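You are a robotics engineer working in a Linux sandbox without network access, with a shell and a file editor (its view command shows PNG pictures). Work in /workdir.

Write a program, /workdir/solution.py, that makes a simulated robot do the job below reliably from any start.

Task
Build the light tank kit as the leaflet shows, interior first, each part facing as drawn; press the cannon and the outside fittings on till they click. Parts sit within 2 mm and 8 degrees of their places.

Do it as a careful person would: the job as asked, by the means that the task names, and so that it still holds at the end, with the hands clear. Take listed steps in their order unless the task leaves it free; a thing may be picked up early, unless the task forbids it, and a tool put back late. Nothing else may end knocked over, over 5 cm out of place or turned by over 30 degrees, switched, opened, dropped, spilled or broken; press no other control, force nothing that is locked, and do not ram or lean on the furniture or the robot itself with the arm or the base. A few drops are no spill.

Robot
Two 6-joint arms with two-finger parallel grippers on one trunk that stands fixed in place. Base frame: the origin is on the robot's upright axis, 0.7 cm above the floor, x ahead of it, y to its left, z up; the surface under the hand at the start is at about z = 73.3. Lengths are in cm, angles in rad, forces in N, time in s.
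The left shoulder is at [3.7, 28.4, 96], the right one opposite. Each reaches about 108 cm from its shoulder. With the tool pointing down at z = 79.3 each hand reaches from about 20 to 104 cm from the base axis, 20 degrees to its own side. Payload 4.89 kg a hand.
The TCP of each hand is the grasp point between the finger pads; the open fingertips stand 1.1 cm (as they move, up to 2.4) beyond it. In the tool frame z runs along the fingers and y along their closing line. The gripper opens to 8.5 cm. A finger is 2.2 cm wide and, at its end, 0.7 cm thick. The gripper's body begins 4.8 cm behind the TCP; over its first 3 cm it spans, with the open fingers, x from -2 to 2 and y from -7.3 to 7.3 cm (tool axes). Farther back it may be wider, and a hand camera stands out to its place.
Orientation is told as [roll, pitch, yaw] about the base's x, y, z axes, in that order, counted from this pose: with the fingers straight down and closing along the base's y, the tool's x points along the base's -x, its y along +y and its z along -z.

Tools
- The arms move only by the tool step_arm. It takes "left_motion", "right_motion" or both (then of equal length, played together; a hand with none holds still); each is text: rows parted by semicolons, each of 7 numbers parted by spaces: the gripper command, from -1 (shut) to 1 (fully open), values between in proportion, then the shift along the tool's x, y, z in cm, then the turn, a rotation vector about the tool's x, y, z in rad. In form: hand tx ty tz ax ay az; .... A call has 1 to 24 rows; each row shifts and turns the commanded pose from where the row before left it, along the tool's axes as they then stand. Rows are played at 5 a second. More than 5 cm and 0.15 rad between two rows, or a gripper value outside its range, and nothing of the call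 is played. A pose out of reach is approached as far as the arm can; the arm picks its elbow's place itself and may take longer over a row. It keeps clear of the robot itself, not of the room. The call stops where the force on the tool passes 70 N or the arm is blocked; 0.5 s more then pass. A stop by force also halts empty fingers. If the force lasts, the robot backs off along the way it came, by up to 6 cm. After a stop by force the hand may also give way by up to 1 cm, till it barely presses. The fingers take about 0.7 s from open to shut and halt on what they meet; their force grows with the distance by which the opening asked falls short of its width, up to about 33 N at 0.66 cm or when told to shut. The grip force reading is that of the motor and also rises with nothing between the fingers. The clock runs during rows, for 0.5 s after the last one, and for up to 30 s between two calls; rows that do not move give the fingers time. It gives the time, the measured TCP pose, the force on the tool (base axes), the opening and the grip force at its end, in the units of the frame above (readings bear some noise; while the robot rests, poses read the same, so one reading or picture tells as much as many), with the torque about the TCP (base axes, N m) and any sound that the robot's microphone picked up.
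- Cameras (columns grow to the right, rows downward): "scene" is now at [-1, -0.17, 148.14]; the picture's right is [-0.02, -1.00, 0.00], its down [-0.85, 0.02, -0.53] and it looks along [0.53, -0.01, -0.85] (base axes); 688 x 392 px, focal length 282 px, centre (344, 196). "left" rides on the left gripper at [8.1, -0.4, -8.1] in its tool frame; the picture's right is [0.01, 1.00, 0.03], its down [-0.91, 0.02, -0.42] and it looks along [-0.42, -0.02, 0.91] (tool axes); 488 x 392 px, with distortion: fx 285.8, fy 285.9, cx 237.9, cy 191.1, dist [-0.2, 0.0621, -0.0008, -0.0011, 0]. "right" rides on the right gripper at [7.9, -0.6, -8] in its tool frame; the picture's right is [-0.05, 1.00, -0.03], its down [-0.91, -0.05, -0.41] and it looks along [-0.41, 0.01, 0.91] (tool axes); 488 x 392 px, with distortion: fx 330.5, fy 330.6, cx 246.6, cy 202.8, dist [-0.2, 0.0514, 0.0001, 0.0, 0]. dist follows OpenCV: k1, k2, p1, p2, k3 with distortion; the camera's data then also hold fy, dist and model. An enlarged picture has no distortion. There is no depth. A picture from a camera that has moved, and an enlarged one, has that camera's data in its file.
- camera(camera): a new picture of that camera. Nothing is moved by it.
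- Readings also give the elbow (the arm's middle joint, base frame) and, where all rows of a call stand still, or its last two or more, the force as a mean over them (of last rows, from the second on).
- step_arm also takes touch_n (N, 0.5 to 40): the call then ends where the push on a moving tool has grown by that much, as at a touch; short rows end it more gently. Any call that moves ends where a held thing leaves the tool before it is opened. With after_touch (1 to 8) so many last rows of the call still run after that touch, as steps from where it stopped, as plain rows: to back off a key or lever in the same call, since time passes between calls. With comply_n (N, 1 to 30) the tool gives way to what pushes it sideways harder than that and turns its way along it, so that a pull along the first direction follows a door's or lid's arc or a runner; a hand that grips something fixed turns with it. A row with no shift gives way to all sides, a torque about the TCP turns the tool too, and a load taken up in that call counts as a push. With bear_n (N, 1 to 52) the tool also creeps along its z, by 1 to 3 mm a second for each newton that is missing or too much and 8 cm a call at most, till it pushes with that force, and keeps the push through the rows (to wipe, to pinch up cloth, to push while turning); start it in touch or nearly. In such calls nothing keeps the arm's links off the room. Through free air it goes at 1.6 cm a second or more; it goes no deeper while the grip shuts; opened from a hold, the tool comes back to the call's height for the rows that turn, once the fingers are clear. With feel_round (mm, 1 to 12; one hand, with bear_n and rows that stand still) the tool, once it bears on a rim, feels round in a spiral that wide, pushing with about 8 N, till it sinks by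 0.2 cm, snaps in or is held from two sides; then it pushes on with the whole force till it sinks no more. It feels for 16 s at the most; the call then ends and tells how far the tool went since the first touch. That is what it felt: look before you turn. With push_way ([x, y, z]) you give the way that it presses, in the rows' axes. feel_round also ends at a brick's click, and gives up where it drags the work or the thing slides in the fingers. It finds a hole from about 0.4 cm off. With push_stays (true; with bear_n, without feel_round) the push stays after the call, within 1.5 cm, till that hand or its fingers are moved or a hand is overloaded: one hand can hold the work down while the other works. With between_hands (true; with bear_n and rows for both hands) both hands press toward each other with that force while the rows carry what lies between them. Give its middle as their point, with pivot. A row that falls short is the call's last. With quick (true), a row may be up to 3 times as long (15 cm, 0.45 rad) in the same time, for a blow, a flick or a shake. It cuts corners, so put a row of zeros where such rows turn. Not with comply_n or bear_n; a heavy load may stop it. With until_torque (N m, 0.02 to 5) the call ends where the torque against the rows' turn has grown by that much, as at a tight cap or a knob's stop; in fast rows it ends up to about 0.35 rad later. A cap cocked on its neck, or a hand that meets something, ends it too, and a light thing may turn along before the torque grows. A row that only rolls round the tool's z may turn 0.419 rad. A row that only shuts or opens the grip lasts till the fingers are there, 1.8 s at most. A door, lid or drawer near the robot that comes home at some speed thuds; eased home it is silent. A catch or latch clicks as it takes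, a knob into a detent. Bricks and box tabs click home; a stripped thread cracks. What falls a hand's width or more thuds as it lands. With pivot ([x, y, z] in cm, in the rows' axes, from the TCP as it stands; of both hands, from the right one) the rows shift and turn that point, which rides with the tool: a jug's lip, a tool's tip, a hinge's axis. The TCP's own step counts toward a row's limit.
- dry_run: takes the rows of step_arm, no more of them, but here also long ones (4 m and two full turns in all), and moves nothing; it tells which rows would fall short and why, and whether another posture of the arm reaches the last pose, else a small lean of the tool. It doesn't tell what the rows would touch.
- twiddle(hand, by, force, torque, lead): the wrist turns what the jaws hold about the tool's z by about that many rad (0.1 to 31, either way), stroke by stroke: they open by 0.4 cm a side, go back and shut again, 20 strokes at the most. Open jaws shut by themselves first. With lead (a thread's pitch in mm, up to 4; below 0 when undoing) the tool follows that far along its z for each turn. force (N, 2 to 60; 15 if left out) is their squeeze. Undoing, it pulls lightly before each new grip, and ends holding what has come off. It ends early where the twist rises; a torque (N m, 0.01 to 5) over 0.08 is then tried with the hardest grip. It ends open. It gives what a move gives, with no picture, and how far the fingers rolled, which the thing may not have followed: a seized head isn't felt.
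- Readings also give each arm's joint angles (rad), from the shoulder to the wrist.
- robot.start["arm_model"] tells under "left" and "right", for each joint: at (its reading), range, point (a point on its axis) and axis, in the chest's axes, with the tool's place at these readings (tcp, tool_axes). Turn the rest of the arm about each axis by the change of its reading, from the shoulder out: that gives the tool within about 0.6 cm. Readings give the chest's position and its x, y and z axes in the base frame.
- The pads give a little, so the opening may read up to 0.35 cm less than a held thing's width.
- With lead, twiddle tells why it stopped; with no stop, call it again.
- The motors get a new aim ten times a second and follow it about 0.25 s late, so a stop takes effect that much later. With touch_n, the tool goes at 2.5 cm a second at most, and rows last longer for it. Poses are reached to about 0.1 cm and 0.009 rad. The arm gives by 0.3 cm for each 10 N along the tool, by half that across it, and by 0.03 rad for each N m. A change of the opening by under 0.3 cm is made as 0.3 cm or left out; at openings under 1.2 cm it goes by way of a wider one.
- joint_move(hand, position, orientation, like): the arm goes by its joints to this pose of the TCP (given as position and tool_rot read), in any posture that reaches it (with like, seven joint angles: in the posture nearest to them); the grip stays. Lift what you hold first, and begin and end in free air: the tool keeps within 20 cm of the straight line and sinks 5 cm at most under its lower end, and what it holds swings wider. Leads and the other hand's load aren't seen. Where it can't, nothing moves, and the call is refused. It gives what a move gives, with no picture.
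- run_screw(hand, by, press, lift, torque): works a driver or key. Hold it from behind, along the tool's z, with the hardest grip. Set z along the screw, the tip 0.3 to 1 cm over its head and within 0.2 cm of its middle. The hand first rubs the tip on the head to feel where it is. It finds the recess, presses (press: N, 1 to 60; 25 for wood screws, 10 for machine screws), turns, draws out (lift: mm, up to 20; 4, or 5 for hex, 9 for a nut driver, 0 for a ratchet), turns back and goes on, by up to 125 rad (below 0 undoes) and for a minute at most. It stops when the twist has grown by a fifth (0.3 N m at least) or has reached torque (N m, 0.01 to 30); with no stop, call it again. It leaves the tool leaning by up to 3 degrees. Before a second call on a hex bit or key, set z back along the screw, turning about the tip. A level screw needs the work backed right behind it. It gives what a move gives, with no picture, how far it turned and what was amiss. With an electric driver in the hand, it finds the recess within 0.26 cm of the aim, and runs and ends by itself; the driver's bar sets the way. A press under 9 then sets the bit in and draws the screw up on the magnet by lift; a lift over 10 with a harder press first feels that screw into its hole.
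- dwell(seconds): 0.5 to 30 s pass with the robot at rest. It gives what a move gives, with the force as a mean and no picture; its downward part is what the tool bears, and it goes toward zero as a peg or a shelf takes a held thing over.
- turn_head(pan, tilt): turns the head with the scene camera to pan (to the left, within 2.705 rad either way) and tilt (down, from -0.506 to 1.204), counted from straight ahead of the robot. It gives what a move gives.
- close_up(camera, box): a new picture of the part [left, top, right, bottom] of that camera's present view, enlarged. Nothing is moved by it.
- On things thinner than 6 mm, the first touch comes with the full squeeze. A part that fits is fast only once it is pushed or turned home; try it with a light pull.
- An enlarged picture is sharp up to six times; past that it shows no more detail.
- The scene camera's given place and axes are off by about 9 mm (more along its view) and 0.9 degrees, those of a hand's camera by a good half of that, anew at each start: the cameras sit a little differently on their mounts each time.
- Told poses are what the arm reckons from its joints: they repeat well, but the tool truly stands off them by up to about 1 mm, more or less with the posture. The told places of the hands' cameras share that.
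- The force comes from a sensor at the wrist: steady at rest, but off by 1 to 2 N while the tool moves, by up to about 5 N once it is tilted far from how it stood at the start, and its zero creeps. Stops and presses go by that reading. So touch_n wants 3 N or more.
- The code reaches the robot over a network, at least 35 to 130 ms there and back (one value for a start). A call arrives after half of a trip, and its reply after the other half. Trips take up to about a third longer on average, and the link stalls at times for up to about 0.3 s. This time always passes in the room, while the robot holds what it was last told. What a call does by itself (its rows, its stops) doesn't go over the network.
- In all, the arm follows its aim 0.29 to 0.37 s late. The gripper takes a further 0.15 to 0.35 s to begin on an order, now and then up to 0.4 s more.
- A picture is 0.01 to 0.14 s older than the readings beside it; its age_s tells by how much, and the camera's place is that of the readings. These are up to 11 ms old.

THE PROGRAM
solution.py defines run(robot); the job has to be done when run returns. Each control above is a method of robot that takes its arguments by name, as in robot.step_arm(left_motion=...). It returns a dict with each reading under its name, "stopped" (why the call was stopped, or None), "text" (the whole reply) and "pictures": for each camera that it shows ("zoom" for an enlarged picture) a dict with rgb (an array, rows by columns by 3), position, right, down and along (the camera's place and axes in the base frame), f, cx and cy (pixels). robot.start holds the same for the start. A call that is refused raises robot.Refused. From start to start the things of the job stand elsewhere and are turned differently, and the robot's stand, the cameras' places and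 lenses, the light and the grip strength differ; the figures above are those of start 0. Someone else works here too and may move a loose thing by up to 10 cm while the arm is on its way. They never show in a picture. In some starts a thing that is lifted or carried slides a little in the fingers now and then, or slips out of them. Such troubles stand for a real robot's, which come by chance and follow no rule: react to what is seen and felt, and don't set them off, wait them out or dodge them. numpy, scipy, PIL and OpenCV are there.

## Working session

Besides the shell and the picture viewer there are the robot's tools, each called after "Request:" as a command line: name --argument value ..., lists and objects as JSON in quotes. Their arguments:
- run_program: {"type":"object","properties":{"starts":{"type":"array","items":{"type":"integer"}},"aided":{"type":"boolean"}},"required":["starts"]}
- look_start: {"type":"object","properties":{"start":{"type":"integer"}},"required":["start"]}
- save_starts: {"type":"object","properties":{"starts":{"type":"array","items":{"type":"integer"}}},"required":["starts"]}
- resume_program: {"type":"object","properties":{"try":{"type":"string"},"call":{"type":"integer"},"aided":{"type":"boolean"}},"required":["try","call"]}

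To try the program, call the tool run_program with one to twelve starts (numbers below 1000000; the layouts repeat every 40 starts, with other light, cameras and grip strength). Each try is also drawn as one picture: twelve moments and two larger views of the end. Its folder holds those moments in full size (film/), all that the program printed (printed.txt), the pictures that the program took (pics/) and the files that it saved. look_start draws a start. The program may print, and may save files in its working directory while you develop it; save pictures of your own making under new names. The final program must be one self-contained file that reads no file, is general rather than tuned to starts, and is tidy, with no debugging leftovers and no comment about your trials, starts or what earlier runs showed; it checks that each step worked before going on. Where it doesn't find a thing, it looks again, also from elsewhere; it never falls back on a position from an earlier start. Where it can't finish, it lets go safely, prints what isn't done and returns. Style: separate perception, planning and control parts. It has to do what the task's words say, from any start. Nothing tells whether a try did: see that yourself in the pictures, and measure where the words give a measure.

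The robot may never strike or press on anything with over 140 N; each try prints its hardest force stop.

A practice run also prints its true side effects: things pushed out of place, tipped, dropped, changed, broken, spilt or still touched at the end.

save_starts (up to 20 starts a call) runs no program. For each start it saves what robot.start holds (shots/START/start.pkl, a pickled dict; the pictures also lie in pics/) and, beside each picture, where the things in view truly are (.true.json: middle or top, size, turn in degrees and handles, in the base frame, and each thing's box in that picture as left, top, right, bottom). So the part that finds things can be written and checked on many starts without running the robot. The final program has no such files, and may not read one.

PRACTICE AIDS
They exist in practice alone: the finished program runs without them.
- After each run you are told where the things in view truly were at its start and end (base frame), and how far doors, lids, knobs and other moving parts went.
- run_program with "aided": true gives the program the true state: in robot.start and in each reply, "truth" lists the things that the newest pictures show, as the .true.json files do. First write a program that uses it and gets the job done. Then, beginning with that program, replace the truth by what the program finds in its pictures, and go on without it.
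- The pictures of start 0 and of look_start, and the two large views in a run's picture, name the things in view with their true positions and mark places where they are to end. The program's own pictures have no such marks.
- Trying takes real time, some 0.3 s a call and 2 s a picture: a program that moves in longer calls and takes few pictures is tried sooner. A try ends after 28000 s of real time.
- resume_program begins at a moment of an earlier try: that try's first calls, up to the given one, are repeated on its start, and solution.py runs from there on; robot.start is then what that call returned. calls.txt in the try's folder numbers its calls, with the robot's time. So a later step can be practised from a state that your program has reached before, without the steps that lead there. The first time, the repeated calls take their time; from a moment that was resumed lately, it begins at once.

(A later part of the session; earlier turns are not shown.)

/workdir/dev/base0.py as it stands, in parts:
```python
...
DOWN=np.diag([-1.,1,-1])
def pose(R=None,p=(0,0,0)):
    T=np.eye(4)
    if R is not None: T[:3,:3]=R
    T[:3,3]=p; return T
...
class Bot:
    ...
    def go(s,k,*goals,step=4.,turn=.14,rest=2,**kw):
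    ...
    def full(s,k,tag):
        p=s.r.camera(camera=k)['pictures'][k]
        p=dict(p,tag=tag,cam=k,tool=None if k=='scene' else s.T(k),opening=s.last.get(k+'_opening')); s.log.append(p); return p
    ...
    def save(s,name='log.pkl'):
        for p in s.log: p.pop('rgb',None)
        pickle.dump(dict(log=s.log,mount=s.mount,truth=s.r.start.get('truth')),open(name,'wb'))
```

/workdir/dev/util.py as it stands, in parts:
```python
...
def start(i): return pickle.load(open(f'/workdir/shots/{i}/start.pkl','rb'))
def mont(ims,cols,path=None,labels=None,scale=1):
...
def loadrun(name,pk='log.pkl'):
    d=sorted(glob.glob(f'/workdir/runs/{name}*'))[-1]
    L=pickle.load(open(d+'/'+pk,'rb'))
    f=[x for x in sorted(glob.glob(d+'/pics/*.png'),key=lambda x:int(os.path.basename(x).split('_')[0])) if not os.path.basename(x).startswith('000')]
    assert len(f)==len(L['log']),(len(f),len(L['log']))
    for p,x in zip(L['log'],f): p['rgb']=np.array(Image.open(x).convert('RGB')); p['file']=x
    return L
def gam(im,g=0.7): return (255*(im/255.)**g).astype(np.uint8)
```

Request:
run_program --starts '[0,1,2,5,8,9,15,17,22,26,27,39]' --aided true

```text
start 0: the program ran to its end; ended at 8 s after 14 calls; force stops 0; side effects: none; picture: runs/008_start0/film.png
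truly, at the start (base frame, cm): tank lower hull middle [49.2, -0.6, 76.8], turned -86.0 degrees; model gearbox middle [50.2, 32.8, 75.9], turned -84.0 degrees; model seat middle [30.0, 13.0, 76.1], turned -64.0 degrees; shell bin middle [59.2, -27.7, 76.0], turned -26.0 degrees; model engine middle [57.5, -17.7, 76.0], turned 92.0 degrees; model radiator middle [51.7, 37.8, 76.0], turned 35.0 degrees; model fuel cell middle [34.3, 2.2, 75.9], turned 118.0 degrees; tank nose deck middle [39.3, 35.1, 75.4], turned -107.0 degrees; tank turret deck middle [48.4, -23.5, 75.4], turned 162.0 degrees; tank grille deck middle [43.6, 24.1, 75.1], turned -109.0 degrees; tank exhaust deck middle [42.9, -33.9, 75.5], turned 167.0 degrees; tank turret middle [33.3, -18.0, 75.9], turned 131.0 degrees; model cannon middle [34.5, 24.3, 75.1], turned 84.0 degrees; tank cupola middle [69.3, 34.2, 74.1], turned -116.0 degrees; model searchlight middle [50.6, -40.0, 74.4], turned -2.0 degrees; round tank hatch middle [38.2, 19.3, 74.8], turned 12.0 degrees
truly, at the end (base frame, cm): tank lower hull middle [49.2, -0.6, 76.8], turned -86.0 degrees; model gearbox middle [50.2, 32.8, 75.9], turned -84.0 degrees; model seat middle [30.0, 13.0, 76.1], turned -64.0 degrees; shell bin middle [59.2, -27.7, 76.0], turned -26.0 degrees; model engine middle [57.5, -17.7, 76.0], turned 92.0 degrees; model radiator middle [51.7, 37.8, 76.0], turned 35.0 degrees; model fuel cell middle [34.3, 2.2, 75.9], turned 118.0 degrees; tank nose deck middle [39.3, 35.1, 75.4], turned -107.0 degrees; tank turret deck middle [48.4, -23.5, 75.4], turned 162.0 degrees; tank grille deck middle [43.6, 24.1, 75.1], turned -109.0 degrees; tank exhaust deck middle [42.9, -33.9, 75.5], turned 167.0 degrees; tank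 turret middle [33.3, -18.0, 75.9], turned 131.0 degrees; model cannon middle [34.5, 24.3, 75.1], turned 84.0 degrees; tank cupola middle [69.3, 34.2, 74.1], turned -116.0 degrees; model searchlight middle [50.6, -40.0, 74.4], turned -2.0 degrees; round tank hatch middle [38.2, 19.3, 74.8], turned 12.0 degrees

start 1: the program ran to its end; ended at 8 s after 13 calls; force stops 0; side effects: none; picture: runs/008_start1/film.png
truly, at the start (base frame, cm): tank lower hull middle [79.9, -3.1, 77.9], turned -89.0 degrees; model gearbox middle [86.4, 29.0, 77.2], turned -171.0 degrees; model seat middle [60.6, 15.5, 77.3], turned 88.0 degrees; shell bin middle [77.1, -32.9, 77.3], turned -61.0 degrees; model engine middle [90.1, -21.6, 77.2], turned -168.0 degrees; model radiator middle [78.2, -18.0, 77.2], turned -29.0 degrees; model fuel cell middle [91.7, -15.6, 77.2], turned -64.0 degrees; tank nose deck middle [86.4, -43.4, 76.3], turned -134.0 degrees; tank turret deck middle [77.3, 20.4, 76.7], turned 94.0 degrees; tank grille deck middle [73.3, 28.4, 76.4], turned 77.0 degrees; tank exhaust deck middle [80.9, -26.7, 76.8], turned -91.0 degrees; tank turret middle [66.1, -25.0, 77.1], turned 102.0 degrees; model cannon middle [68.6, 19.0, 76.4], turned -98.0 degrees; tank cupola middle [65.3, 31.1, 76.3], turned 121.0 degrees; model searchlight middle [96.5, -42.9, 75.3], turned -99.0 degrees; round tank hatch middle [87.0, 17.5, 76.1], turned 124.0 degrees
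truly, at the end (base frame, cm): tank lower hull middle [79.9, -3.1, 77.9], turned -89.0 degrees; model gearbox middle [86.4, 29.0, 77.2], turned -171.0 degrees; model seat middle [60.6, 15.5, 77.3], turned 88.0 degrees; shell bin middle [77.1, -32.9, 77.3], turned -61.0 degrees; model engine middle [90.1, -21.6, 77.2], turned -168.0 degrees; model radiator middle [78.2, -18.0, 77.2], turned -29.0 degrees; model fuel cell middle [91.7, -15.6, 77.2], turned -64.0 degrees; tank nose deck middle [86.4, -43.4, 76.3], turned -134.0 degrees; tank turret deck middle [77.3, 20.4, 76.7], turned 94.0 degrees; tank grille deck middle [73.3, 28.4, 76.4], turned 77.0 degrees; tank exhaust deck middle [80.9, -26.7, 76.8], turned -91.0 degrees; tank turret middle [66.1, -25.0, 77.1], turned 102.0 degrees; model cannon middle [68.6, 19.0, 76.4], turned -98.0 degrees; tank cupola middle [65.3, 31.1, 76.3], turned 121.0 degrees; model searchlight middle [96.5, -42.9, 75.3], turned -99.0 degrees; round tank hatch middle [87.0, 17.5, 76.1], turned 124.0 degrees

start 2: the program ran to its end; ended at 8 s after 13 calls; force stops 0; side effects: none; picture: runs/008_start2/film.png
truly, at the start (base frame, cm): tank lower hull middle [72.4, -1.9, 78.2], turned -107.0 degrees; model gearbox middle [76.9, 28.0, 77.4], turned -106.0 degrees; model seat middle [59.1, -8.9, 77.6], turned -63.0 degrees; shell bin middle [72.4, -37.2, 77.5], turned -99.0 degrees; model engine middle [80.0, -17.0, 77.5], turned -52.0 degrees; model radiator middle [80.4, 34.6, 77.5], turned -10.0 degrees; model fuel cell middle [86.7, -39.9, 75.7], turned -54.0 degrees; tank nose deck middle [55.8, -39.0, 76.8], turned 93.0 degrees; tank turret deck middle [72.9, -46.3, 76.1], turned 70.0 degrees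; tank grille deck middle [68.4, 31.4, 76.7], turned 117.0 degrees; tank exhaust deck middle [69.7, 22.6, 77.0], turned -67.0 degrees; tank turret middle [56.5, -26.0, 77.4], turned -89.0 degrees; model cannon middle [58.5, 20.5, 76.6], turned 97.0 degrees; tank cupola middle [58.1, 36.2, 76.6], turned 38.0 degrees; model searchlight middle [65.6, -26.8, 76.4], turned -48.0 degrees; round tank hatch middle [78.0, 15.6, 76.4], turned 112.0 degrees
truly, at the end (base frame, cm): tank lower hull middle [72.4, -1.9, 78.2], turned -107.0 degrees; model gearbox middle [76.9, 28.0, 77.4], turned -106.0 degrees; model seat middle [59.1, -8.9, 77.6], turned -63.0 degrees; shell bin middle [72.4, -37.2, 77.5], turned -99.0 degrees; model engine middle [80.0, -17.0, 77.5], turned -52.0 degrees; model radiator middle [80.4, 34.6, 77.5], turned -10.0 degrees; model fuel cell middle [86.7, -39.9, 75.7], turned -54.0 degrees; tank nose deck middle [55.8, -39.0, 76.8], turned 93.0 degrees; tank turret deck middle [72.9, -46.3, 76.1], turned 70.0 degrees; tank grille deck middle [68.4, 31.4, 76.7], turned 117.0 degrees; tank exhaust deck middle [69.7, 22.6, 77.0], turned -67.0 degrees; tank turret middle [56.5, -26.0, 77.4], turned -89.0 degrees; model cannon middle [58.5, 20.5, 76.6], turned 97.0 degrees; tank cupola middle [58.1, 36.2, 76.6], turned 38.0 degrees; model searchlight middle [65.6, -26.8, 76.4], turned -48.0 degrees; round tank hatch middle [78.0, 15.6, 76.4], turned 112.0 degrees

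start 5: the program ran to its end; ended at 9 s after 14 calls; force stops 0; side effects: none; picture: runs/008_start5/film.png
truly, at the start (base frame, cm): tank lower hull middle [46.9, -10.9, 77.5], turned -100.0 degrees; model gearbox middle [56.5, 15.6, 76.6], turned 169.0 degrees; model seat middle [31.4, 3.0, 76.8], turned -79.0 degrees; shell bin middle [52.4, -49.4, 76.7], turned 136.0 degrees; model engine middle [41.8, -46.5, 76.7], turned -107.0 degrees; model radiator middle [56.1, 21.2, 76.7], turned 19.0 degrees; model fuel cell middle [35.5, -16.6, 76.6], turned 133.0 degrees; tank nose deck middle [37.1, -59.1, 75.3], turned 108.0 degrees; tank turret deck middle [43.5, -36.8, 76.1], turned 101.0 degrees; tank grille deck middle [44.8, 18.7, 75.8], turned -113.0 degrees; tank exhaust deck middle [46.3, 10.4, 76.2], turned 75.0 degrees; tank turret middle [30.0, -33.9, 76.6], turned 82.0 degrees; model cannon middle [37.3, 8.0, 75.8], turned 70.0 degrees; tank cupola middle [34.8, 20.7, 75.7], turned -157.0 degrees; model searchlight middle [49.0, -57.6, 75.1], turned -112.0 degrees; round tank hatch middle [48.1, 5.2, 75.6], turned 78.0 degrees
truly, at the end (base frame, cm): tank lower hull middle [46.9, -10.9, 77.5], turned -100.0 degrees; model gearbox middle [56.5, 15.6, 76.6], turned 169.0 degrees; model seat middle [31.4, 3.0, 76.8], turned -79.0 degrees; shell bin middle [52.4, -49.4, 76.7], turned 136.0 degrees; model engine middle [41.8, -46.5, 76.7], turned -107.0 degrees; model radiator middle [56.1, 21.2, 76.7], turned 19.0 degrees; model fuel cell middle [35.5, -16.6, 76.6], turned 133.0 degrees; tank nose deck middle [37.1, -59.1, 75.3], turned 108.0 degrees; tank turret deck middle [43.5, -36.8, 76.1], turned 101.0 degrees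; tank grille deck middle [44.8, 18.7, 75.8], turned -113.0 degrees; tank exhaust deck middle [46.3, 10.4, 76.2], turned 75.0 degrees; tank turret middle [30.0, -33.9, 76.6], turned 82.0 degrees; model cannon middle [37.3, 8.0, 75.8], turned 70.0 degrees; tank cupola middle [34.8, 20.7, 75.7], turned -157.0 degrees; model searchlight middle [49.0, -57.6, 75.1], turned -112.0 degrees; round tank hatch middle [48.1, 5.2, 75.6], turned 78.0 degrees

start 8: the program ran to its end; ended at 8 s after 13 calls; force stops 0; side effects: none; picture: runs/008_start8/film.png
truly, at the start (base frame, cm): tank lower hull middle [67.3, -24.5, 77.0], turned -87.0 degrees; model gearbox middle [80.1, 2.4, 76.2], turned 85.0 degrees; model seat middle [53.7, -21.0, 76.3], turned 54.0 degrees; shell bin middle [74.5, -45.9, 76.3], turned -116.0 degrees; model engine middle [68.7, -72.0, 75.4], turned -115.0 degrees; model radiator middle [68.1, -43.6, 76.2], turned -105.0 degrees; model fuel cell middle [78.3, 9.4, 76.2], turned -15.0 degrees; tank nose deck middle [52.2, -65.6, 75.2], turned -99.0 degrees; tank turret deck middle [69.6, -3.5, 75.6], turned -95.0 degrees; tank grille deck middle [66.5, -51.5, 75.3], turned 85.0 degrees; tank exhaust deck middle [70.0, 5.6, 75.7], turned -95.0 degrees; tank turret middle [53.3, -48.5, 76.1], turned 11.0 degrees; model cannon middle [57.9, -4.2, 75.3], turned 93.0 degrees; tank cupola middle [52.8, -36.2, 75.2], turned 128.0 degrees; model searchlight middle [59.0, -42.0, 75.1], turned -58.0 degrees; round tank hatch middle [55.2, 2.2, 75.1], turned -82.0 degrees
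truly, at the end (base frame, cm): tank lower hull middle [67.3, -24.5, 77.0], turned -87.0 degrees; model gearbox middle [80.1, 2.4, 76.2], turned 85.0 degrees; model seat middle [53.7, -21.0, 76.3], turned 54.0 degrees; shell bin middle [74.5, -45.9, 76.3], turned -116.0 degrees; model engine middle [68.7, -72.0, 75.4], turned -115.0 degrees; model radiator middle [68.1, -43.6, 76.2], turned -105.0 degrees; model fuel cell middle [78.3, 9.4, 76.2], turned -15.0 degrees; tank nose deck middle [52.2, -65.6, 75.2], turned -99.0 degrees; tank turret deck middle [69.6, -3.5, 75.6], turned -95.0 degrees; tank grille deck middle [66.5, -51.5, 75.3], turned 85.0 degrees; tank exhaust deck middle [70.0, 5.6, 75.7], turned -95.0 degrees; tank turret middle [53.3, -48.5, 76.1], turned 11.0 degrees; model cannon middle [57.9, -4.2, 75.3], turned 93.0 degrees; tank cupola middle [52.8, -36.2, 75.2], turned 128.0 degrees; model searchlight middle [59.0, -42.0, 75.1], turned -58.0 degrees; round tank hatch middle [55.2, 2.2, 75.1], turned -82.0 degrees

start 9: the program ran to its end; ended at 8 s after 13 calls; force stops 0; side effects: none; picture: runs/008_start9/film.png
truly, at the start (base frame, cm): tank lower hull middle [80.6, 8.0, 77.8], turned 100.0 degrees; model gearbox middle [82.4, 31.4, 76.9], turned 25.0 degrees; model seat middle [56.5, 29.5, 76.5], turned 177.0 degrees; shell bin middle [79.5, -38.1, 76.2], turned 162.0 degrees; model engine middle [87.0, -18.8, 77.0], turned 143.0 degrees; model radiator middle [64.9, -3.3, 77.0], turned 177.0 degrees; model fuel cell middle [84.4, 37.3, 76.9], turned -103.0 degrees; tank nose deck middle [77.6, -18.6, 76.4], turned -86.0 degrees; tank turret deck middle [89.8, -43.5, 75.5], turned -16.0 degrees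; tank grille deck middle [77.1, -28.0, 76.1], turned 122.0 degrees; tank exhaust deck middle [74.8, 25.8, 76.5], turned 91.0 degrees; tank turret middle [73.9, 34.3, 76.8], turned -166.0 degrees; model cannon middle [66.9, 22.0, 76.1], turned 97.0 degrees; tank cupola middle [67.2, 6.7, 75.9], turned 118.0 degrees; model searchlight middle [69.7, -38.5, 75.4], turned -25.0 degrees; round tank hatch middle [57.1, 23.8, 74.9], turned 115.0 degrees
truly, at the end (base frame, cm): tank lower hull middle [80.6, 8.0, 77.8], turned 100.0 degrees; model gearbox middle [82.4, 31.4, 76.9], turned 25.0 degrees; model seat middle [56.5, 29.5, 76.5], turned 177.0 degrees; shell bin middle [79.5, -38.1, 76.2], turned 162.0 degrees; model engine middle [87.0, -18.8, 77.0], turned 143.0 degrees; model radiator middle [64.9, -3.3, 77.0], turned 177.0 degrees; model fuel cell middle [84.4, 37.3, 76.9], turned -103.0 degrees; tank nose deck middle [77.6, -18.6, 76.4], turned -86.0 degrees; tank turret deck middle [89.8, -43.5, 75.5], turned -16.0 degrees; tank grille deck middle [77.1, -28.0, 76.1], turned 122.0 degrees; tank exhaust deck middle [74.8, 25.8, 76.5], turned 91.0 degrees; tank turret middle [73.9, 34.3, 76.8], turned -166.0 degrees; model cannon middle [66.9, 22.0, 76.1], turned 97.0 degrees; tank cupola middle [67.2, 6.7, 75.9], turned 118.0 degrees; model searchlight middle [69.7, -38.5, 75.4], turned -25.0 degrees; round tank hatch middle [57.1, 23.8, 74.9], turned 115.0 degrees

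start 15: the program ran to its end; ended at 9 s after 14 calls; force stops 0; side effects: none; picture: runs/008_start15/film.png
truly, at the start (base frame, cm): tank lower hull middle [48.1, -0.1, 76.6], turned -157.0 degrees; model gearbox middle [58.5, 30.4, 75.7], turned 59.0 degrees; model seat middle [32.1, 37.2, 75.9], turned -174.0 degrees; shell bin middle [38.2, -23.7, 75.9], turned 179.0 degrees; model engine middle [63.4, -28.0, 75.8], turned -24.0 degrees; model radiator middle [58.6, 36.9, 75.8], turned -95.0 degrees; model fuel cell middle [32.0, -14.1, 74.9], turned -166.0 degrees; tank nose deck middle [49.0, 33.8, 75.2], turned -77.0 degrees; tank turret deck middle [48.8, 24.6, 75.2], turned 81.0 degrees; tank grille deck middle [47.7, -32.4, 74.9], turned -33.0 degrees; tank exhaust deck middle [49.5, -19.8, 75.3], turned 41.0 degrees; tank turret middle [39.3, -42.4, 74.8], turned -85.0 degrees; model cannon middle [39.4, 20.9, 74.9], turned 122.0 degrees; tank cupola middle [31.1, 17.7, 73.9], turned -165.0 degrees; model searchlight middle [60.6, -36.7, 74.2], turned 81.0 degrees; round tank hatch middle [45.8, 18.1, 74.6], turned -10.0 degrees
truly, at the end (base frame, cm): tank lower hull middle [48.1, -0.1, 76.6], turned -157.0 degrees; model gearbox middle [58.5, 30.4, 75.7], turned 59.0 degrees; model seat middle [32.1, 37.2, 75.9], turned -174.0 degrees; shell bin middle [38.2, -23.7, 75.9], turned 179.0 degrees; model engine middle [63.4, -28.0, 75.8], turned -24.0 degrees; model radiator middle [58.6, 36.9, 75.8], turned -95.0 degrees; model fuel cell middle [32.0, -14.1, 74.9], turned -166.0 degrees; tank nose deck middle [49.0, 33.8, 75.2], turned -77.0 degrees; tank turret deck middle [48.8, 24.6, 75.2], turned 81.0 degrees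; tank grille deck middle [47.7, -32.4, 74.9], turned -33.0 degrees; tank exhaust deck middle [49.5, -19.8, 75.3], turned 41.0 degrees; tank turret middle [39.3, -42.4, 74.8], turned -85.0 degrees; model cannon middle [39.4, 20.9, 74.9], turned 122.0 degrees; tank cupola middle [31.1, 17.7, 73.9], turned -165.0 degrees; model searchlight middle [60.6, -36.7, 74.2], turned 81.0 degrees; round tank hatch middle [45.8, 18.1, 74.6], turned -10.0 degrees

start 17: the program ran to its end; ended at 8 s after 13 calls; force stops 0; side effects: none; picture: runs/008_start17/film.png
truly, at the start (base frame, cm): tank lower hull middle [50.1, -10.6, 78.1], turned -112.0 degrees; model gearbox middle [59.0, 18.5, 77.4], turned -95.0 degrees; model seat middle [37.6, 23.3, 77.5], turned -29.0 degrees; shell bin middle [58.1, -30.8, 77.5], turned -180.0 degrees; model engine middle [44.1, -51.5, 76.6], turned -60.0 degrees; model radiator middle [59.3, 24.2, 77.4], turned 178.0 degrees; model fuel cell middle [33.9, -42.1, 77.4], turned 113.0 degrees; tank nose deck middle [47.3, -42.1, 76.9], turned 48.0 degrees; tank turret deck middle [49.5, -31.8, 76.9], turned 100.0 degrees; tank grille deck middle [51.3, 20.6, 76.6], turned 87.0 degrees; tank exhaust deck middle [50.8, 11.7, 76.9], turned 102.0 degrees; tank turret middle [38.4, -30.1, 77.3], turned 66.0 degrees; model cannon middle [41.7, 9.9, 76.6], turned -108.0 degrees; tank cupola middle [53.5, 5.3, 76.5], turned -20.0 degrees; model searchlight middle [53.6, -50.8, 75.5], turned -109.0 degrees; round tank hatch middle [66.2, 30.3, 75.5], turned 86.0 degrees
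truly, at the end (base frame, cm): tank lower hull middle [50.1, -10.6, 78.1], turned -112.0 degrees; model gearbox middle [59.0, 18.5, 77.4], turned -95.0 degrees; model seat middle [37.6, 23.3, 77.5], turned -29.0 degrees; shell bin middle [58.1, -30.8, 77.5], turned -180.0 degrees; model engine middle [44.1, -51.5, 76.6], turned -60.0 degrees; model radiator middle [59.3, 24.2, 77.4], turned 178.0 degrees; model fuel cell middle [33.9, -42.1, 77.4], turned 113.0 degrees; tank nose deck middle [47.3, -42.1, 76.9], turned 48.0 degrees; tank turret deck middle [49.5, -31.8, 76.9], turned 100.0 degrees; tank grille deck middle [51.3, 20.6, 76.6], turned 87.0 degrees; tank exhaust deck middle [50.8, 11.7, 76.9], turned 102.0 degrees; tank turret middle [38.4, -30.1, 77.3], turned 66.0 degrees; model cannon middle [41.7, 9.9, 76.6], turned -108.0 degrees; tank cupola middle [53.5, 5.3, 76.5], turned -20.0 degrees; model searchlight middle [53.6, -50.8, 75.5], turned -109.0 degrees; round tank hatch middle [66.2, 30.3, 75.5], turned 86.0 degrees

start 22: the program ran to its end; ended at 8 s after 14 calls; force stops 0; side effects: none; picture: runs/008_start22/film.png
truly, at the start (base frame, cm): tank lower hull middle [46.2, -8.6, 76.6], turned -83.0 degrees; model gearbox middle [58.0, 18.9, 75.9], turned -93.0 degrees; model seat middle [41.7, 10.1, 76.0], turned 99.0 degrees; shell bin middle [33.2, -29.1, 76.0], turned -83.0 degrees; model engine middle [49.9, -29.6, 75.9], turned -105.0 degrees; model radiator middle [51.1, -21.7, 75.9], turned 112.0 degrees; model fuel cell middle [55.6, 24.8, 75.9], turned -89.0 degrees; tank nose deck middle [43.8, -37.3, 75.4], turned 17.0 degrees; tank turret deck middle [44.9, 22.9, 75.4], turned 73.0 degrees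; tank grille deck middle [46.7, 14.6, 75.1], turned 85.0 degrees; tank exhaust deck middle [42.2, -27.7, 75.5], turned -93.0 degrees; tank turret middle [40.5, -51.6, 75.0], turned 116.0 degrees; model cannon middle [38.5, 14.3, 75.1], turned -113.0 degrees; tank cupola middle [32.4, 26.2, 75.0], turned 167.0 degrees; model searchlight middle [24.2, -41.3, 74.1], turned 130.0 degrees; round tank hatch middle [61.3, 7.8, 74.1], turned -33.0 degrees
truly, at the end (base frame, cm): tank lower hull middle [46.2, -8.6, 76.6], turned -83.0 degrees; model gearbox middle [58.0, 18.9, 75.9], turned -93.0 degrees; model seat middle [41.7, 10.1, 76.0], turned 99.0 degrees; shell bin middle [33.2, -29.1, 76.0], turned -83.0 degrees; model engine middle [49.9, -29.6, 75.9], turned -105.0 degrees; model radiator middle [51.1, -21.7, 75.9], turned 112.0 degrees; model fuel cell middle [55.6, 24.8, 75.9], turned -89.0 degrees; tank nose deck middle [43.8, -37.3, 75.4], turned 17.0 degrees; tank turret deck middle [44.9, 22.9, 75.4], turned 73.0 degrees; tank grille deck middle [46.7, 14.6, 75.1], turned 85.0 degrees; tank exhaust deck middle [42.2, -27.7, 75.5], turned -93.0 degrees; tank turret middle [40.5, -51.6, 75.0], turned 116.0 degrees; model cannon middle [38.5, 14.3, 75.1], turned -113.0 degrees; tank cupola middle [32.4, 26.2, 75.0], turned 167.0 degrees; model searchlight middle [24.2, -41.3, 74.1], turned 130.0 degrees; round tank hatch middle [61.3, 7.8, 74.1], turned -33.0 degrees
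STOP stopped in row 8 (right hand): the arm was blocked; the commanded pose is now the measured one

start 26: the program ran to its end; ended at 8 s after 16 calls; force stops 1, the hardest at 70 N; side effects: none; picture: runs/008_start26/film.png
truly, at the start (base frame, cm): tank lower hull middle [41.2, -4.5, 77.9], turned -88.0 degrees; model gearbox middle [50.0, 25.0, 77.0], turned 114.0 degrees; model seat middle [51.1, 10.7, 77.2], turned 100.0 degrees; shell bin middle [48.6, -48.6, 76.3], turned -5.0 degrees; model engine middle [36.5, -32.9, 77.1], turned -7.0 degrees; model radiator middle [47.8, 29.5, 77.1], turned -68.0 degrees; model fuel cell middle [40.4, -22.1, 77.0], turned -149.0 degrees; tank nose deck middle [33.7, -50.5, 75.6], turned -50.0 degrees; tank turret deck middle [53.2, -37.4, 76.1], turned -96.0 degrees; tank grille deck middle [40.3, 18.9, 76.2], turned -89.0 degrees; tank exhaust deck middle [38.4, 27.7, 76.6], turned 85.0 degrees; tank turret middle [29.1, -27.2, 77.0], turned 90.0 degrees; model cannon middle [29.8, 14.4, 76.2], turned 99.0 degrees; tank cupola middle [24.3, 12.8, 76.1], turned -179.0 degrees; model searchlight middle [44.4, -44.1, 75.1], turned -115.0 degrees; round tank hatch middle [42.6, 13.4, 75.9], turned -137.0 degrees
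truly, at the end (base frame, cm): tank lower hull middle [41.2, -4.5, 77.9], turned -88.0 degrees; model gearbox middle [50.0, 25.0, 77.0], turned 114.0 degrees; model seat middle [51.1, 10.7, 77.2], turned 100.0 degrees; shell bin middle [48.6, -48.6, 76.3], turned -5.0 degrees; model engine middle [36.5, -32.9, 77.1], turned -7.0 degrees; model radiator middle [47.8, 29.5, 77.1], turned -68.0 degrees; model fuel cell middle [40.4, -22.1, 77.0], turned -149.0 degrees; tank nose deck middle [33.7, -50.5, 75.6], turned -50.0 degrees; tank turret deck middle [53.2, -37.4, 76.1], turned -96.0 degrees; tank grille deck middle [40.3, 18.9, 76.2], turned -89.0 degrees; tank exhaust deck middle [38.4, 27.7, 76.6], turned 85.0 degrees; tank turret middle [29.1, -27.2, 77.0], turned 90.0 degrees; model cannon middle [29.8, 14.4, 76.2], turned 99.0 degrees; tank cupola middle [24.3, 12.8, 76.1], turned -179.0 degrees; model searchlight middle [44.4, -44.1, 75.1], turned -115.0 degrees; round tank hatch middle [42.6, 13.4, 75.9], turned -137.0 degrees
STOP stopped in row 9 (left hand): the force on the tool passed its limit at 70 N (the readings are from after the stop); the commanded pose is now the measured one
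STOP stopped in row 11 (right hand): the arm was blocked (hand on something outside); the commanded pose is now the measured one

start 27: the program ran to its end; ended at 9 s after 13 calls; force stops 0; side effects: none; picture: runs/008_start27/film.png
truly, at the start (base frame, cm): tank lower hull middle [76.1, 19.1, 77.7], turned -49.0 degrees; model gearbox middle [63.4, 39.8, 77.0], turned 105.0 degrees; model seat middle [41.1, 38.1, 76.2], turned -13.0 degrees; shell bin middle [96.2, -1.4, 77.1], turned 119.0 degrees; model engine middle [94.5, -20.1, 77.0], turned -40.0 degrees; model radiator middle [66.1, 2.6, 77.0], turned 132.0 degrees; model fuel cell middle [56.2, 44.7, 77.0], turned -114.0 degrees; tank nose deck middle [103.8, -12.8, 76.5], turned 96.0 degrees; tank turret deck middle [86.0, -8.8, 76.5], turned 165.0 degrees; tank grille deck middle [58.1, 28.6, 76.2], turned -51.0 degrees; tank exhaust deck middle [52.2, 34.4, 76.5], turned 152.0 degrees; tank turret middle [74.3, -12.7, 76.9], turned -24.0 degrees; model cannon middle [51.4, 20.9, 76.2], turned -57.0 degrees; tank cupola middle [68.0, 41.2, 75.7], turned -124.0 degrees; model searchlight middle [89.9, -25.1, 76.0], turned -34.0 degrees; round tank hatch middle [59.2, 11.3, 75.9], turned 40.0 degrees
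truly, at the end (base frame, cm): tank lower hull middle [76.1, 19.1, 77.7], turned -49.0 degrees; model gearbox middle [63.4, 39.8, 77.0], turned 105.0 degrees; model seat middle [41.1, 38.1, 76.2], turned -13.0 degrees; shell bin middle [96.2, -1.4, 77.1], turned 119.0 degrees; model engine middle [94.5, -20.1, 77.0], turned -40.0 degrees; model radiator middle [66.1, 2.6, 77.0], turned 132.0 degrees; model fuel cell middle [56.2, 44.7, 77.0], turned -114.0 degrees; tank nose deck middle [103.8, -12.8, 76.5], turned 96.0 degrees; tank turret deck middle [86.0, -8.8, 76.5], turned 165.0 degrees; tank grille deck middle [58.1, 28.6, 76.2], turned -51.0 degrees; tank exhaust deck middle [52.2, 34.4, 76.5], turned 152.0 degrees; tank turret middle [74.3, -12.7, 76.9], turned -24.0 degrees; model cannon middle [51.4, 20.9, 76.2], turned -57.0 degrees; tank cupola middle [68.0, 41.2, 75.7], turned -124.0 degrees; model searchlight middle [89.9, -25.1, 76.0], turned -34.0 degrees; round tank hatch middle [59.2, 11.3, 75.9], turned 40.0 degrees

start 39: the program ran to its end; ended at 8 s after 12 calls; force stops 0; side effects: none; picture: runs/008_start39/film.png
truly, at the start (base frame, cm): tank lower hull middle [71.1, 1.4, 76.8], turned -44.0 degrees; model gearbox middle [60.9, 25.9, 76.0], turned -159.0 degrees; model seat middle [61.3, -9.3, 76.2], turned -154.0 degrees; shell bin middle [90.9, -37.4, 75.3], turned 121.0 degrees; model engine middle [94.1, -15.1, 76.1], turned 153.0 degrees; model radiator middle [90.8, -7.9, 76.1], turned -177.0 degrees; model fuel cell middle [57.2, 30.1, 76.0], turned 146.0 degrees; tank nose deck middle [95.9, -30.1, 75.4], turned 53.0 degrees; tank turret deck middle [78.2, -26.0, 75.6], turned 139.0 degrees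; tank grille deck middle [57.9, 18.2, 75.3], turned 132.0 degrees; tank exhaust deck middle [85.0, -18.9, 75.6], turned 73.0 degrees; tank turret middle [52.2, 22.8, 76.0], turned 67.0 degrees; model cannon middle [53.0, 7.8, 75.3], turned 117.0 degrees; tank cupola middle [59.9, -2.4, 75.2], turned 138.0 degrees; model searchlight middle [105.7, -23.3, 74.6], turned 68.0 degrees; round tank hatch middle [61.2, 38.5, 74.2], turned 43.0 degrees
truly, at the end (base frame, cm): tank lower hull middle [71.1, 1.4, 76.8], turned -44.0 degrees; model gearbox middle [60.9, 25.9, 76.0], turned -159.0 degrees; model seat middle [61.3, -9.3, 76.2], turned -154.0 degrees; shell bin middle [90.9, -37.4, 75.3], turned 121.0 degrees; model engine middle [94.1, -15.1, 76.1], turned 153.0 degrees; model radiator middle [90.8, -7.9, 76.1], turned -177.0 degrees; model fuel cell middle [57.2, 30.1, 76.0], turned 146.0 degrees; tank nose deck middle [95.9, -30.1, 75.4], turned 53.0 degrees; tank turret deck middle [78.2, -26.0, 75.6], turned 139.0 degrees; tank grille deck middle [57.9, 18.2, 75.3], turned 132.0 degrees; tank exhaust deck middle [85.0, -18.9, 75.6], turned 73.0 degrees; tank turret middle [52.2, 22.8, 76.0], turned 67.0 degrees; model cannon middle [53.0, 7.8, 75.3], turned 117.0 degrees; tank cupola middle [59.9, -2.4, 75.2], turned 138.0 degrees; model searchlight middle [105.7, -23.3, 74.6], turned 68.0 degrees; round tank hatch middle [61.2, 38.5, 74.2], turned 43.0 degrees
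```

```bash
cd /workdir/dev && python3 -c "
from util import *
for i in range(40):
    s=start(i); print(i,s['left_position'],s['right_position'],np.round(s['left_tool_rot'],2) if any(s['left_tool_rot']) else '',end=' | ')
ims=[]
for st in (22,26):
    d=f'/workdir/runs/008_start{st}'
    f=sorted(glob.glob(d+'/film/*')); 
    ims+=[np.array(Image.open(x).convert('RGB')) for x in (f[0],f[3],f[-3])]
print(f)
mont(ims,3,'v/b.png',scale=.75)
"
```

```text
0 [52.19, 20.44, 104.96] [57.85, -25.34, 100.19]  | 1 [51.31, 22.62, 107.65] [63.27, -21.67, 107.61]  | 2 [57.71, 24.94, 103.27] [59.25, -32.56, 102.14] [0. 0. 0.] | 3 [53.22, 17.67, 105.27] [56.41, -32.4, 106.35] [-0. -0. -0.] | 4 [64.36, 27.04, 102.49] [56.1, -26.21, 106.98]  | 5 [56.07, -0.76, 104.62] [54.74, -46.26, 102.41] [0. 0. 0.] | 6 [54.96, 11.33, 100.94] [49.34, -34.92, 110.64] [0. 0. 0.] | 7 [59.25, 35.26, 103.2] [61.95, -22.33, 104.31]  | 8 [62.88, 1.46, 100.22] [43.99, -45.91, 107.41]  | 9 [51.87, 21.37, 106.43] [63.6, -21.37, 102.05] [0. 0. 0.] | 10 [57.74, 33.59, 103.52] [53.54, -16.6, 104.91]  | 11 [59.92, 25.72, 102.07] [65.89, -18.64, 104.36] [ 0. -0.  0.] | 12 [52.12, 31.27, 106.88] [60.42, -21.02, 107.89] [ 0. -0.  0.] | 13 [58.31, 23.16, 109.51] [62.57, -22.78, 100.81]  | 14 [56.27, 19.26, 103.78] [52.17, -20.55, 109.41] [ 0.  0. -0.] | 15 [66.83, 43.53, 104.2] [62.39, -15.67, 101.97]  | 16 [59.07, 17.12, 105.42] [60.63, -34.27, 102.54] [ 0. -0.  0.] | 17 [55.69, 6.71, 108.83] [58.85, -44.56, 104.85]  | 18 [59.28, 24.17, 105.14] [69.39, -36.66, 105.67] [ 0.  0. -0.] | 19 [61.52, 31.05, 100.79] [58.11, -15.41, 105.22] [0. 0. 0.] | 20 [55.38, 8.72, 109.28] [55.13, -28.0, 104.77]  | 21 [61.68, 23.43, 108.35] [64.31, -22.16, 109.65]  | 22 [60.7, 32.2, 108.56] [59.57, -19.29, 106.94] [0. 0. 0.] | 23 [61.31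, 21.33, 109.5] [53.44, -37.16, 108.91] [-0. -0.  0.] | 24 [63.27, 27.38, 108.47] [62.59, -28.43, 107.0]  | 25 [53.47, 16.78, 108.17] [59.74, -22.93, 105.08] [-0.  0. -0.] | 26 [55.34, 8.87, 102.75] [67.75, -38.35, 100.83]  | 27 [57.48, 31.74, 105.2] [53.92, -15.22, 100.76] [-0.  0.  0.] | 28 [60.11, 26.79, 108.92] [58.99, -18.46, 108.23] [ 0.  0. -0.] | 29 [55.89, 4.26, 106.91] [48.75, -38.03, 106.52]  | 30 [67.07, 29.08, 106.1] [68.35, -34.99, 100.32]  | 31 [68.08, 25.55, 102.4] [60.42, -29.56, 109.22] [0. 0. 0.] | 32 [60.55, 35.19, 102.67] [57.5, -18.53, 101.12] [-0.  0.  0.] | 33 [69.1, 30.63, 102.16] [50.85, -23.6, 111.19]  | 34 [54.24, 14.13, 99.72] [61.59, -34.86, 107.39]  | 35 [52.15, 20.49, 105.6] [63.95, -25.86, 106.78] [-0.  0.  0.] | 36 [69.45, 28.36, 102.95] [67.21, -33.66, 108.07] [ 0.  0. -0.] | 37 [69.61, 29.82, 104.05] [62.35, -22.07, 107.58]  | 38 [57.91, 17.78, 107.95] [52.39, -19.93, 105.65] [ 0. -0.  0.] | 39 [61.86, 29.09, 101.31] [65.4, -31.86, 109.65]  | ['/workdir/runs/008_start26/film/00_0s.png', '/workdir/runs/008_start26/film/01_0s.png', '/workdir/runs/008_start26/film/02_5s.png', '/workdir/runs/008_start26/film/03_5s.png', '/workdir/runs/008_start26/film/04_5s.png', '/workdir/runs/008_start26/film/05_5s.png', '/workdir/runs/008_start26/film/06_6s.png', '/workdir/runs/008_start26/film/07_6s.png', '/workdir/runs/008_start26/film/08_6s.png', '/workdir/runs/008_start26/film/09_6s.png', '/workdir/runs/008_start26/film/10_8s.png', '/workdir/runs/008_start26/film/11_8s.png']
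```

View /workdir/dev/v/b.png

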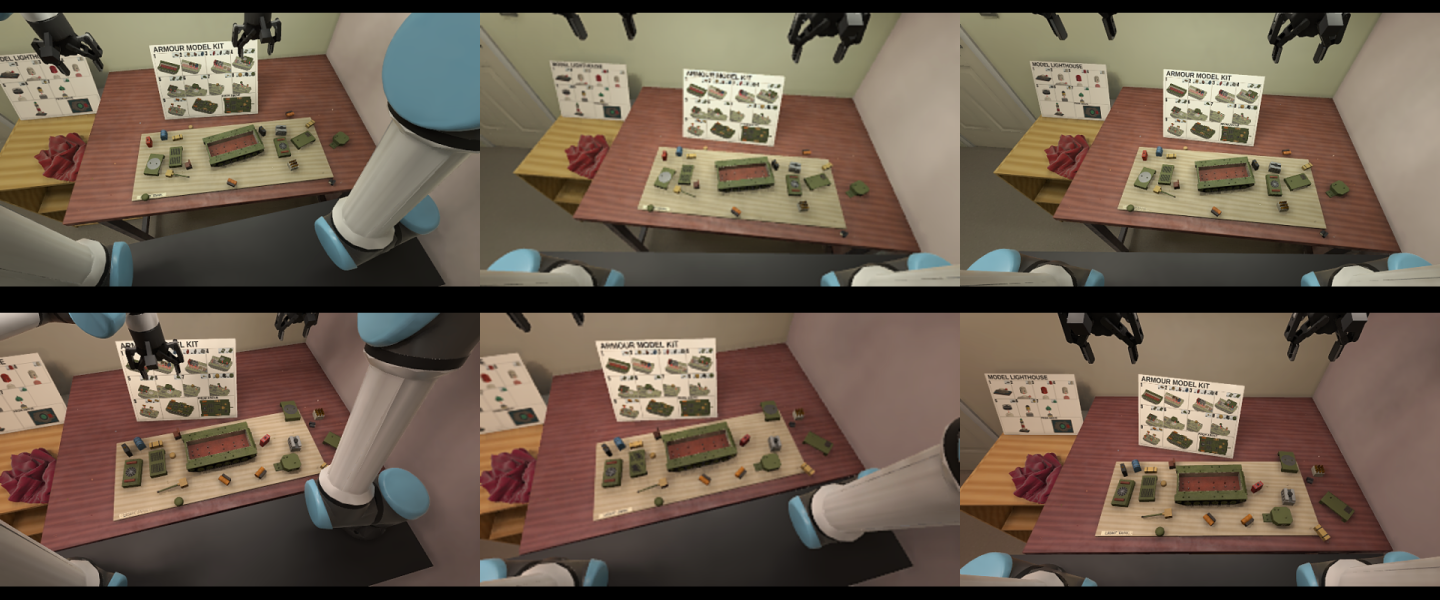

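```bash
cd /workdir && cat dev/base0.py > solution.py && cat >> solution.py <<'E'
def run(robot):
    b=Bot(robot)
    for k,s in (('left',1),('right',-1)): b.go(k,pose(DOWN,[48,24*s,105]),rest=0)
    for pan,tilt in ((0,-.5),(0,.1),(-1.1,-.2),(1.1,-.2),(-1.3,.8),(-2.5,0)):
        robot.turn_head(pan=pan,tilt=tilt); robot.dwell(seconds=.5); b.full('scene',str((pan,tilt)))
    b.save()
E
```

```text
(no output)
```

Request:
run_program --starts '[22,26]' --aided true

```text
start 22: the program ran to its end; ended at 23 s after 20 calls; force stops 0; side effects: none; picture: runs/009_start22/film.png
truly, at the start (base frame, cm): tank lower hull middle [46.2, -8.6, 76.6], turned -83.0 degrees; model gearbox middle [58.0, 18.9, 75.9], turned -93.0 degrees; model seat middle [41.7, 10.1, 76.0], turned 99.0 degrees; shell bin middle [33.2, -29.1, 76.0], turned -83.0 degrees; model engine middle [49.9, -29.6, 75.9], turned -105.0 degrees; model radiator middle [51.1, -21.7, 75.9], turned 112.0 degrees; model fuel cell middle [55.6, 24.8, 75.9], turned -89.0 degrees; tank nose deck middle [43.8, -37.3, 75.4], turned 17.0 degrees; tank turret deck middle [44.9, 22.9, 75.4], turned 73.0 degrees; tank grille deck middle [46.7, 14.6, 75.1], turned 85.0 degrees; tank exhaust deck middle [42.2, -27.7, 75.5], turned -93.0 degrees; tank turret middle [40.5, -51.6, 75.0], turned 116.0 degrees; model cannon middle [38.5, 14.3, 75.1], turned -113.0 degrees; tank cupola middle [32.4, 26.2, 75.0], turned 167.0 degrees; model searchlight middle [24.2, -41.3, 74.1], turned 130.0 degrees; round tank hatch middle [61.3, 7.8, 74.1], turned -33.0 degrees
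truly, at the end (base frame, cm): tank lower hull middle [46.2, -8.6, 76.6], turned -83.0 degrees; model gearbox middle [58.0, 18.9, 75.9], turned -93.0 degrees; model seat middle [41.7, 10.1, 76.0], turned 99.0 degrees; shell bin middle [33.2, -29.1, 76.0], turned -83.0 degrees; model engine middle [49.9, -29.6, 75.9], turned -105.0 degrees; model radiator middle [51.1, -21.7, 75.9], turned 112.0 degrees; model fuel cell middle [55.6, 24.8, 75.9], turned -89.0 degrees; tank nose deck middle [43.8, -37.3, 75.4], turned 17.0 degrees; tank turret deck middle [44.9, 22.9, 75.4], turned 73.0 degrees; tank grille deck middle [46.7, 14.6, 75.1], turned 85.0 degrees; tank exhaust deck middle [42.2, -27.7, 75.5], turned -93.0 degrees; tank turret middle [40.5, -51.6, 75.0], turned 116.0 degrees; round tank hatch middle [61.3, 7.8, 74.1], turned -33.0 degrees; model locker middle [56.0, 13.5, 75.0], turned 94.0 degrees; model locker middle [51.0, -43.3, 75.0], turned -64.0 degrees; model fuel drum middle [59.0, -36.9, 74.3], turned -82.0 degrees

start 26: the program ran to its end; ended at 23 s after 20 calls; force stops 0; side effects: none; picture: runs/009_start26/film.png
truly, at the start (base frame, cm): tank lower hull middle [41.2, -4.5, 77.9], turned -88.0 degrees; model gearbox middle [50.0, 25.0, 77.0], turned 114.0 degrees; model seat middle [51.1, 10.7, 77.2], turned 100.0 degrees; shell bin middle [48.6, -48.6, 76.3], turned -5.0 degrees; model engine middle [36.5, -32.9, 77.1], turned -7.0 degrees; model radiator middle [47.8, 29.5, 77.1], turned -68.0 degrees; model fuel cell middle [40.4, -22.1, 77.0], turned -149.0 degrees; tank nose deck middle [33.7, -50.5, 75.6], turned -50.0 degrees; tank turret deck middle [53.2, -37.4, 76.1], turned -96.0 degrees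; tank grille deck middle [40.3, 18.9, 76.2], turned -89.0 degrees; tank exhaust deck middle [38.4, 27.7, 76.6], turned 85.0 degrees; tank turret middle [29.1, -27.2, 77.0], turned 90.0 degrees; model cannon middle [29.8, 14.4, 76.2], turned 99.0 degrees; tank cupola middle [24.3, 12.8, 76.1], turned -179.0 degrees; model searchlight middle [44.4, -44.1, 75.1], turned -115.0 degrees; round tank hatch middle [42.6, 13.4, 75.9], turned -137.0 degrees
truly, at the end (base frame, cm): tank lower hull middle [41.2, -4.5, 77.9], turned -88.0 degrees; model gearbox middle [50.0, 25.0, 77.0], turned 114.0 degrees; model seat middle [51.1, 10.7, 77.2], turned 100.0 degrees; shell bin middle [48.6, -48.6, 76.3], turned -5.0 degrees; model engine middle [36.5, -32.9, 77.1], turned -7.0 degrees; model radiator middle [47.8, 29.5, 77.1], turned -68.0 degrees; model fuel cell middle [40.4, -22.1, 77.0], turned -149.0 degrees; tank nose deck middle [33.7, -50.5, 75.6], turned -50.0 degrees; tank turret deck middle [53.2, -37.4, 76.1], turned -96.0 degrees; tank grille deck middle [40.3, 18.9, 76.2], turned -89.0 degrees; tank exhaust deck middle [38.4, 27.7, 76.6], turned 85.0 degrees; tank turret middle [29.1, -27.2, 77.0], turned 90.0 degrees; model searchlight middle [44.4, -44.1, 75.1], turned -115.0 degrees; round tank hatch middle [42.6, 13.4, 75.9], turned -137.0 degrees; model locker middle [48.5, 19.1, 76.1], turned 92.0 degrees; tank leaflet middle [68.6, 4.3, 87.6], turned -100.0 degrees
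```

```bash
cd /workdir/dev && python3 -c "
from util import *
L=loadrun('009_start22')['log']+loadrun('009_start26')['log']
mont([gam(p['rgb']) for p in L],3,'v/b.png',[p['tag'] for p in L],scale=.75)
"
```

```text
(no output)
```

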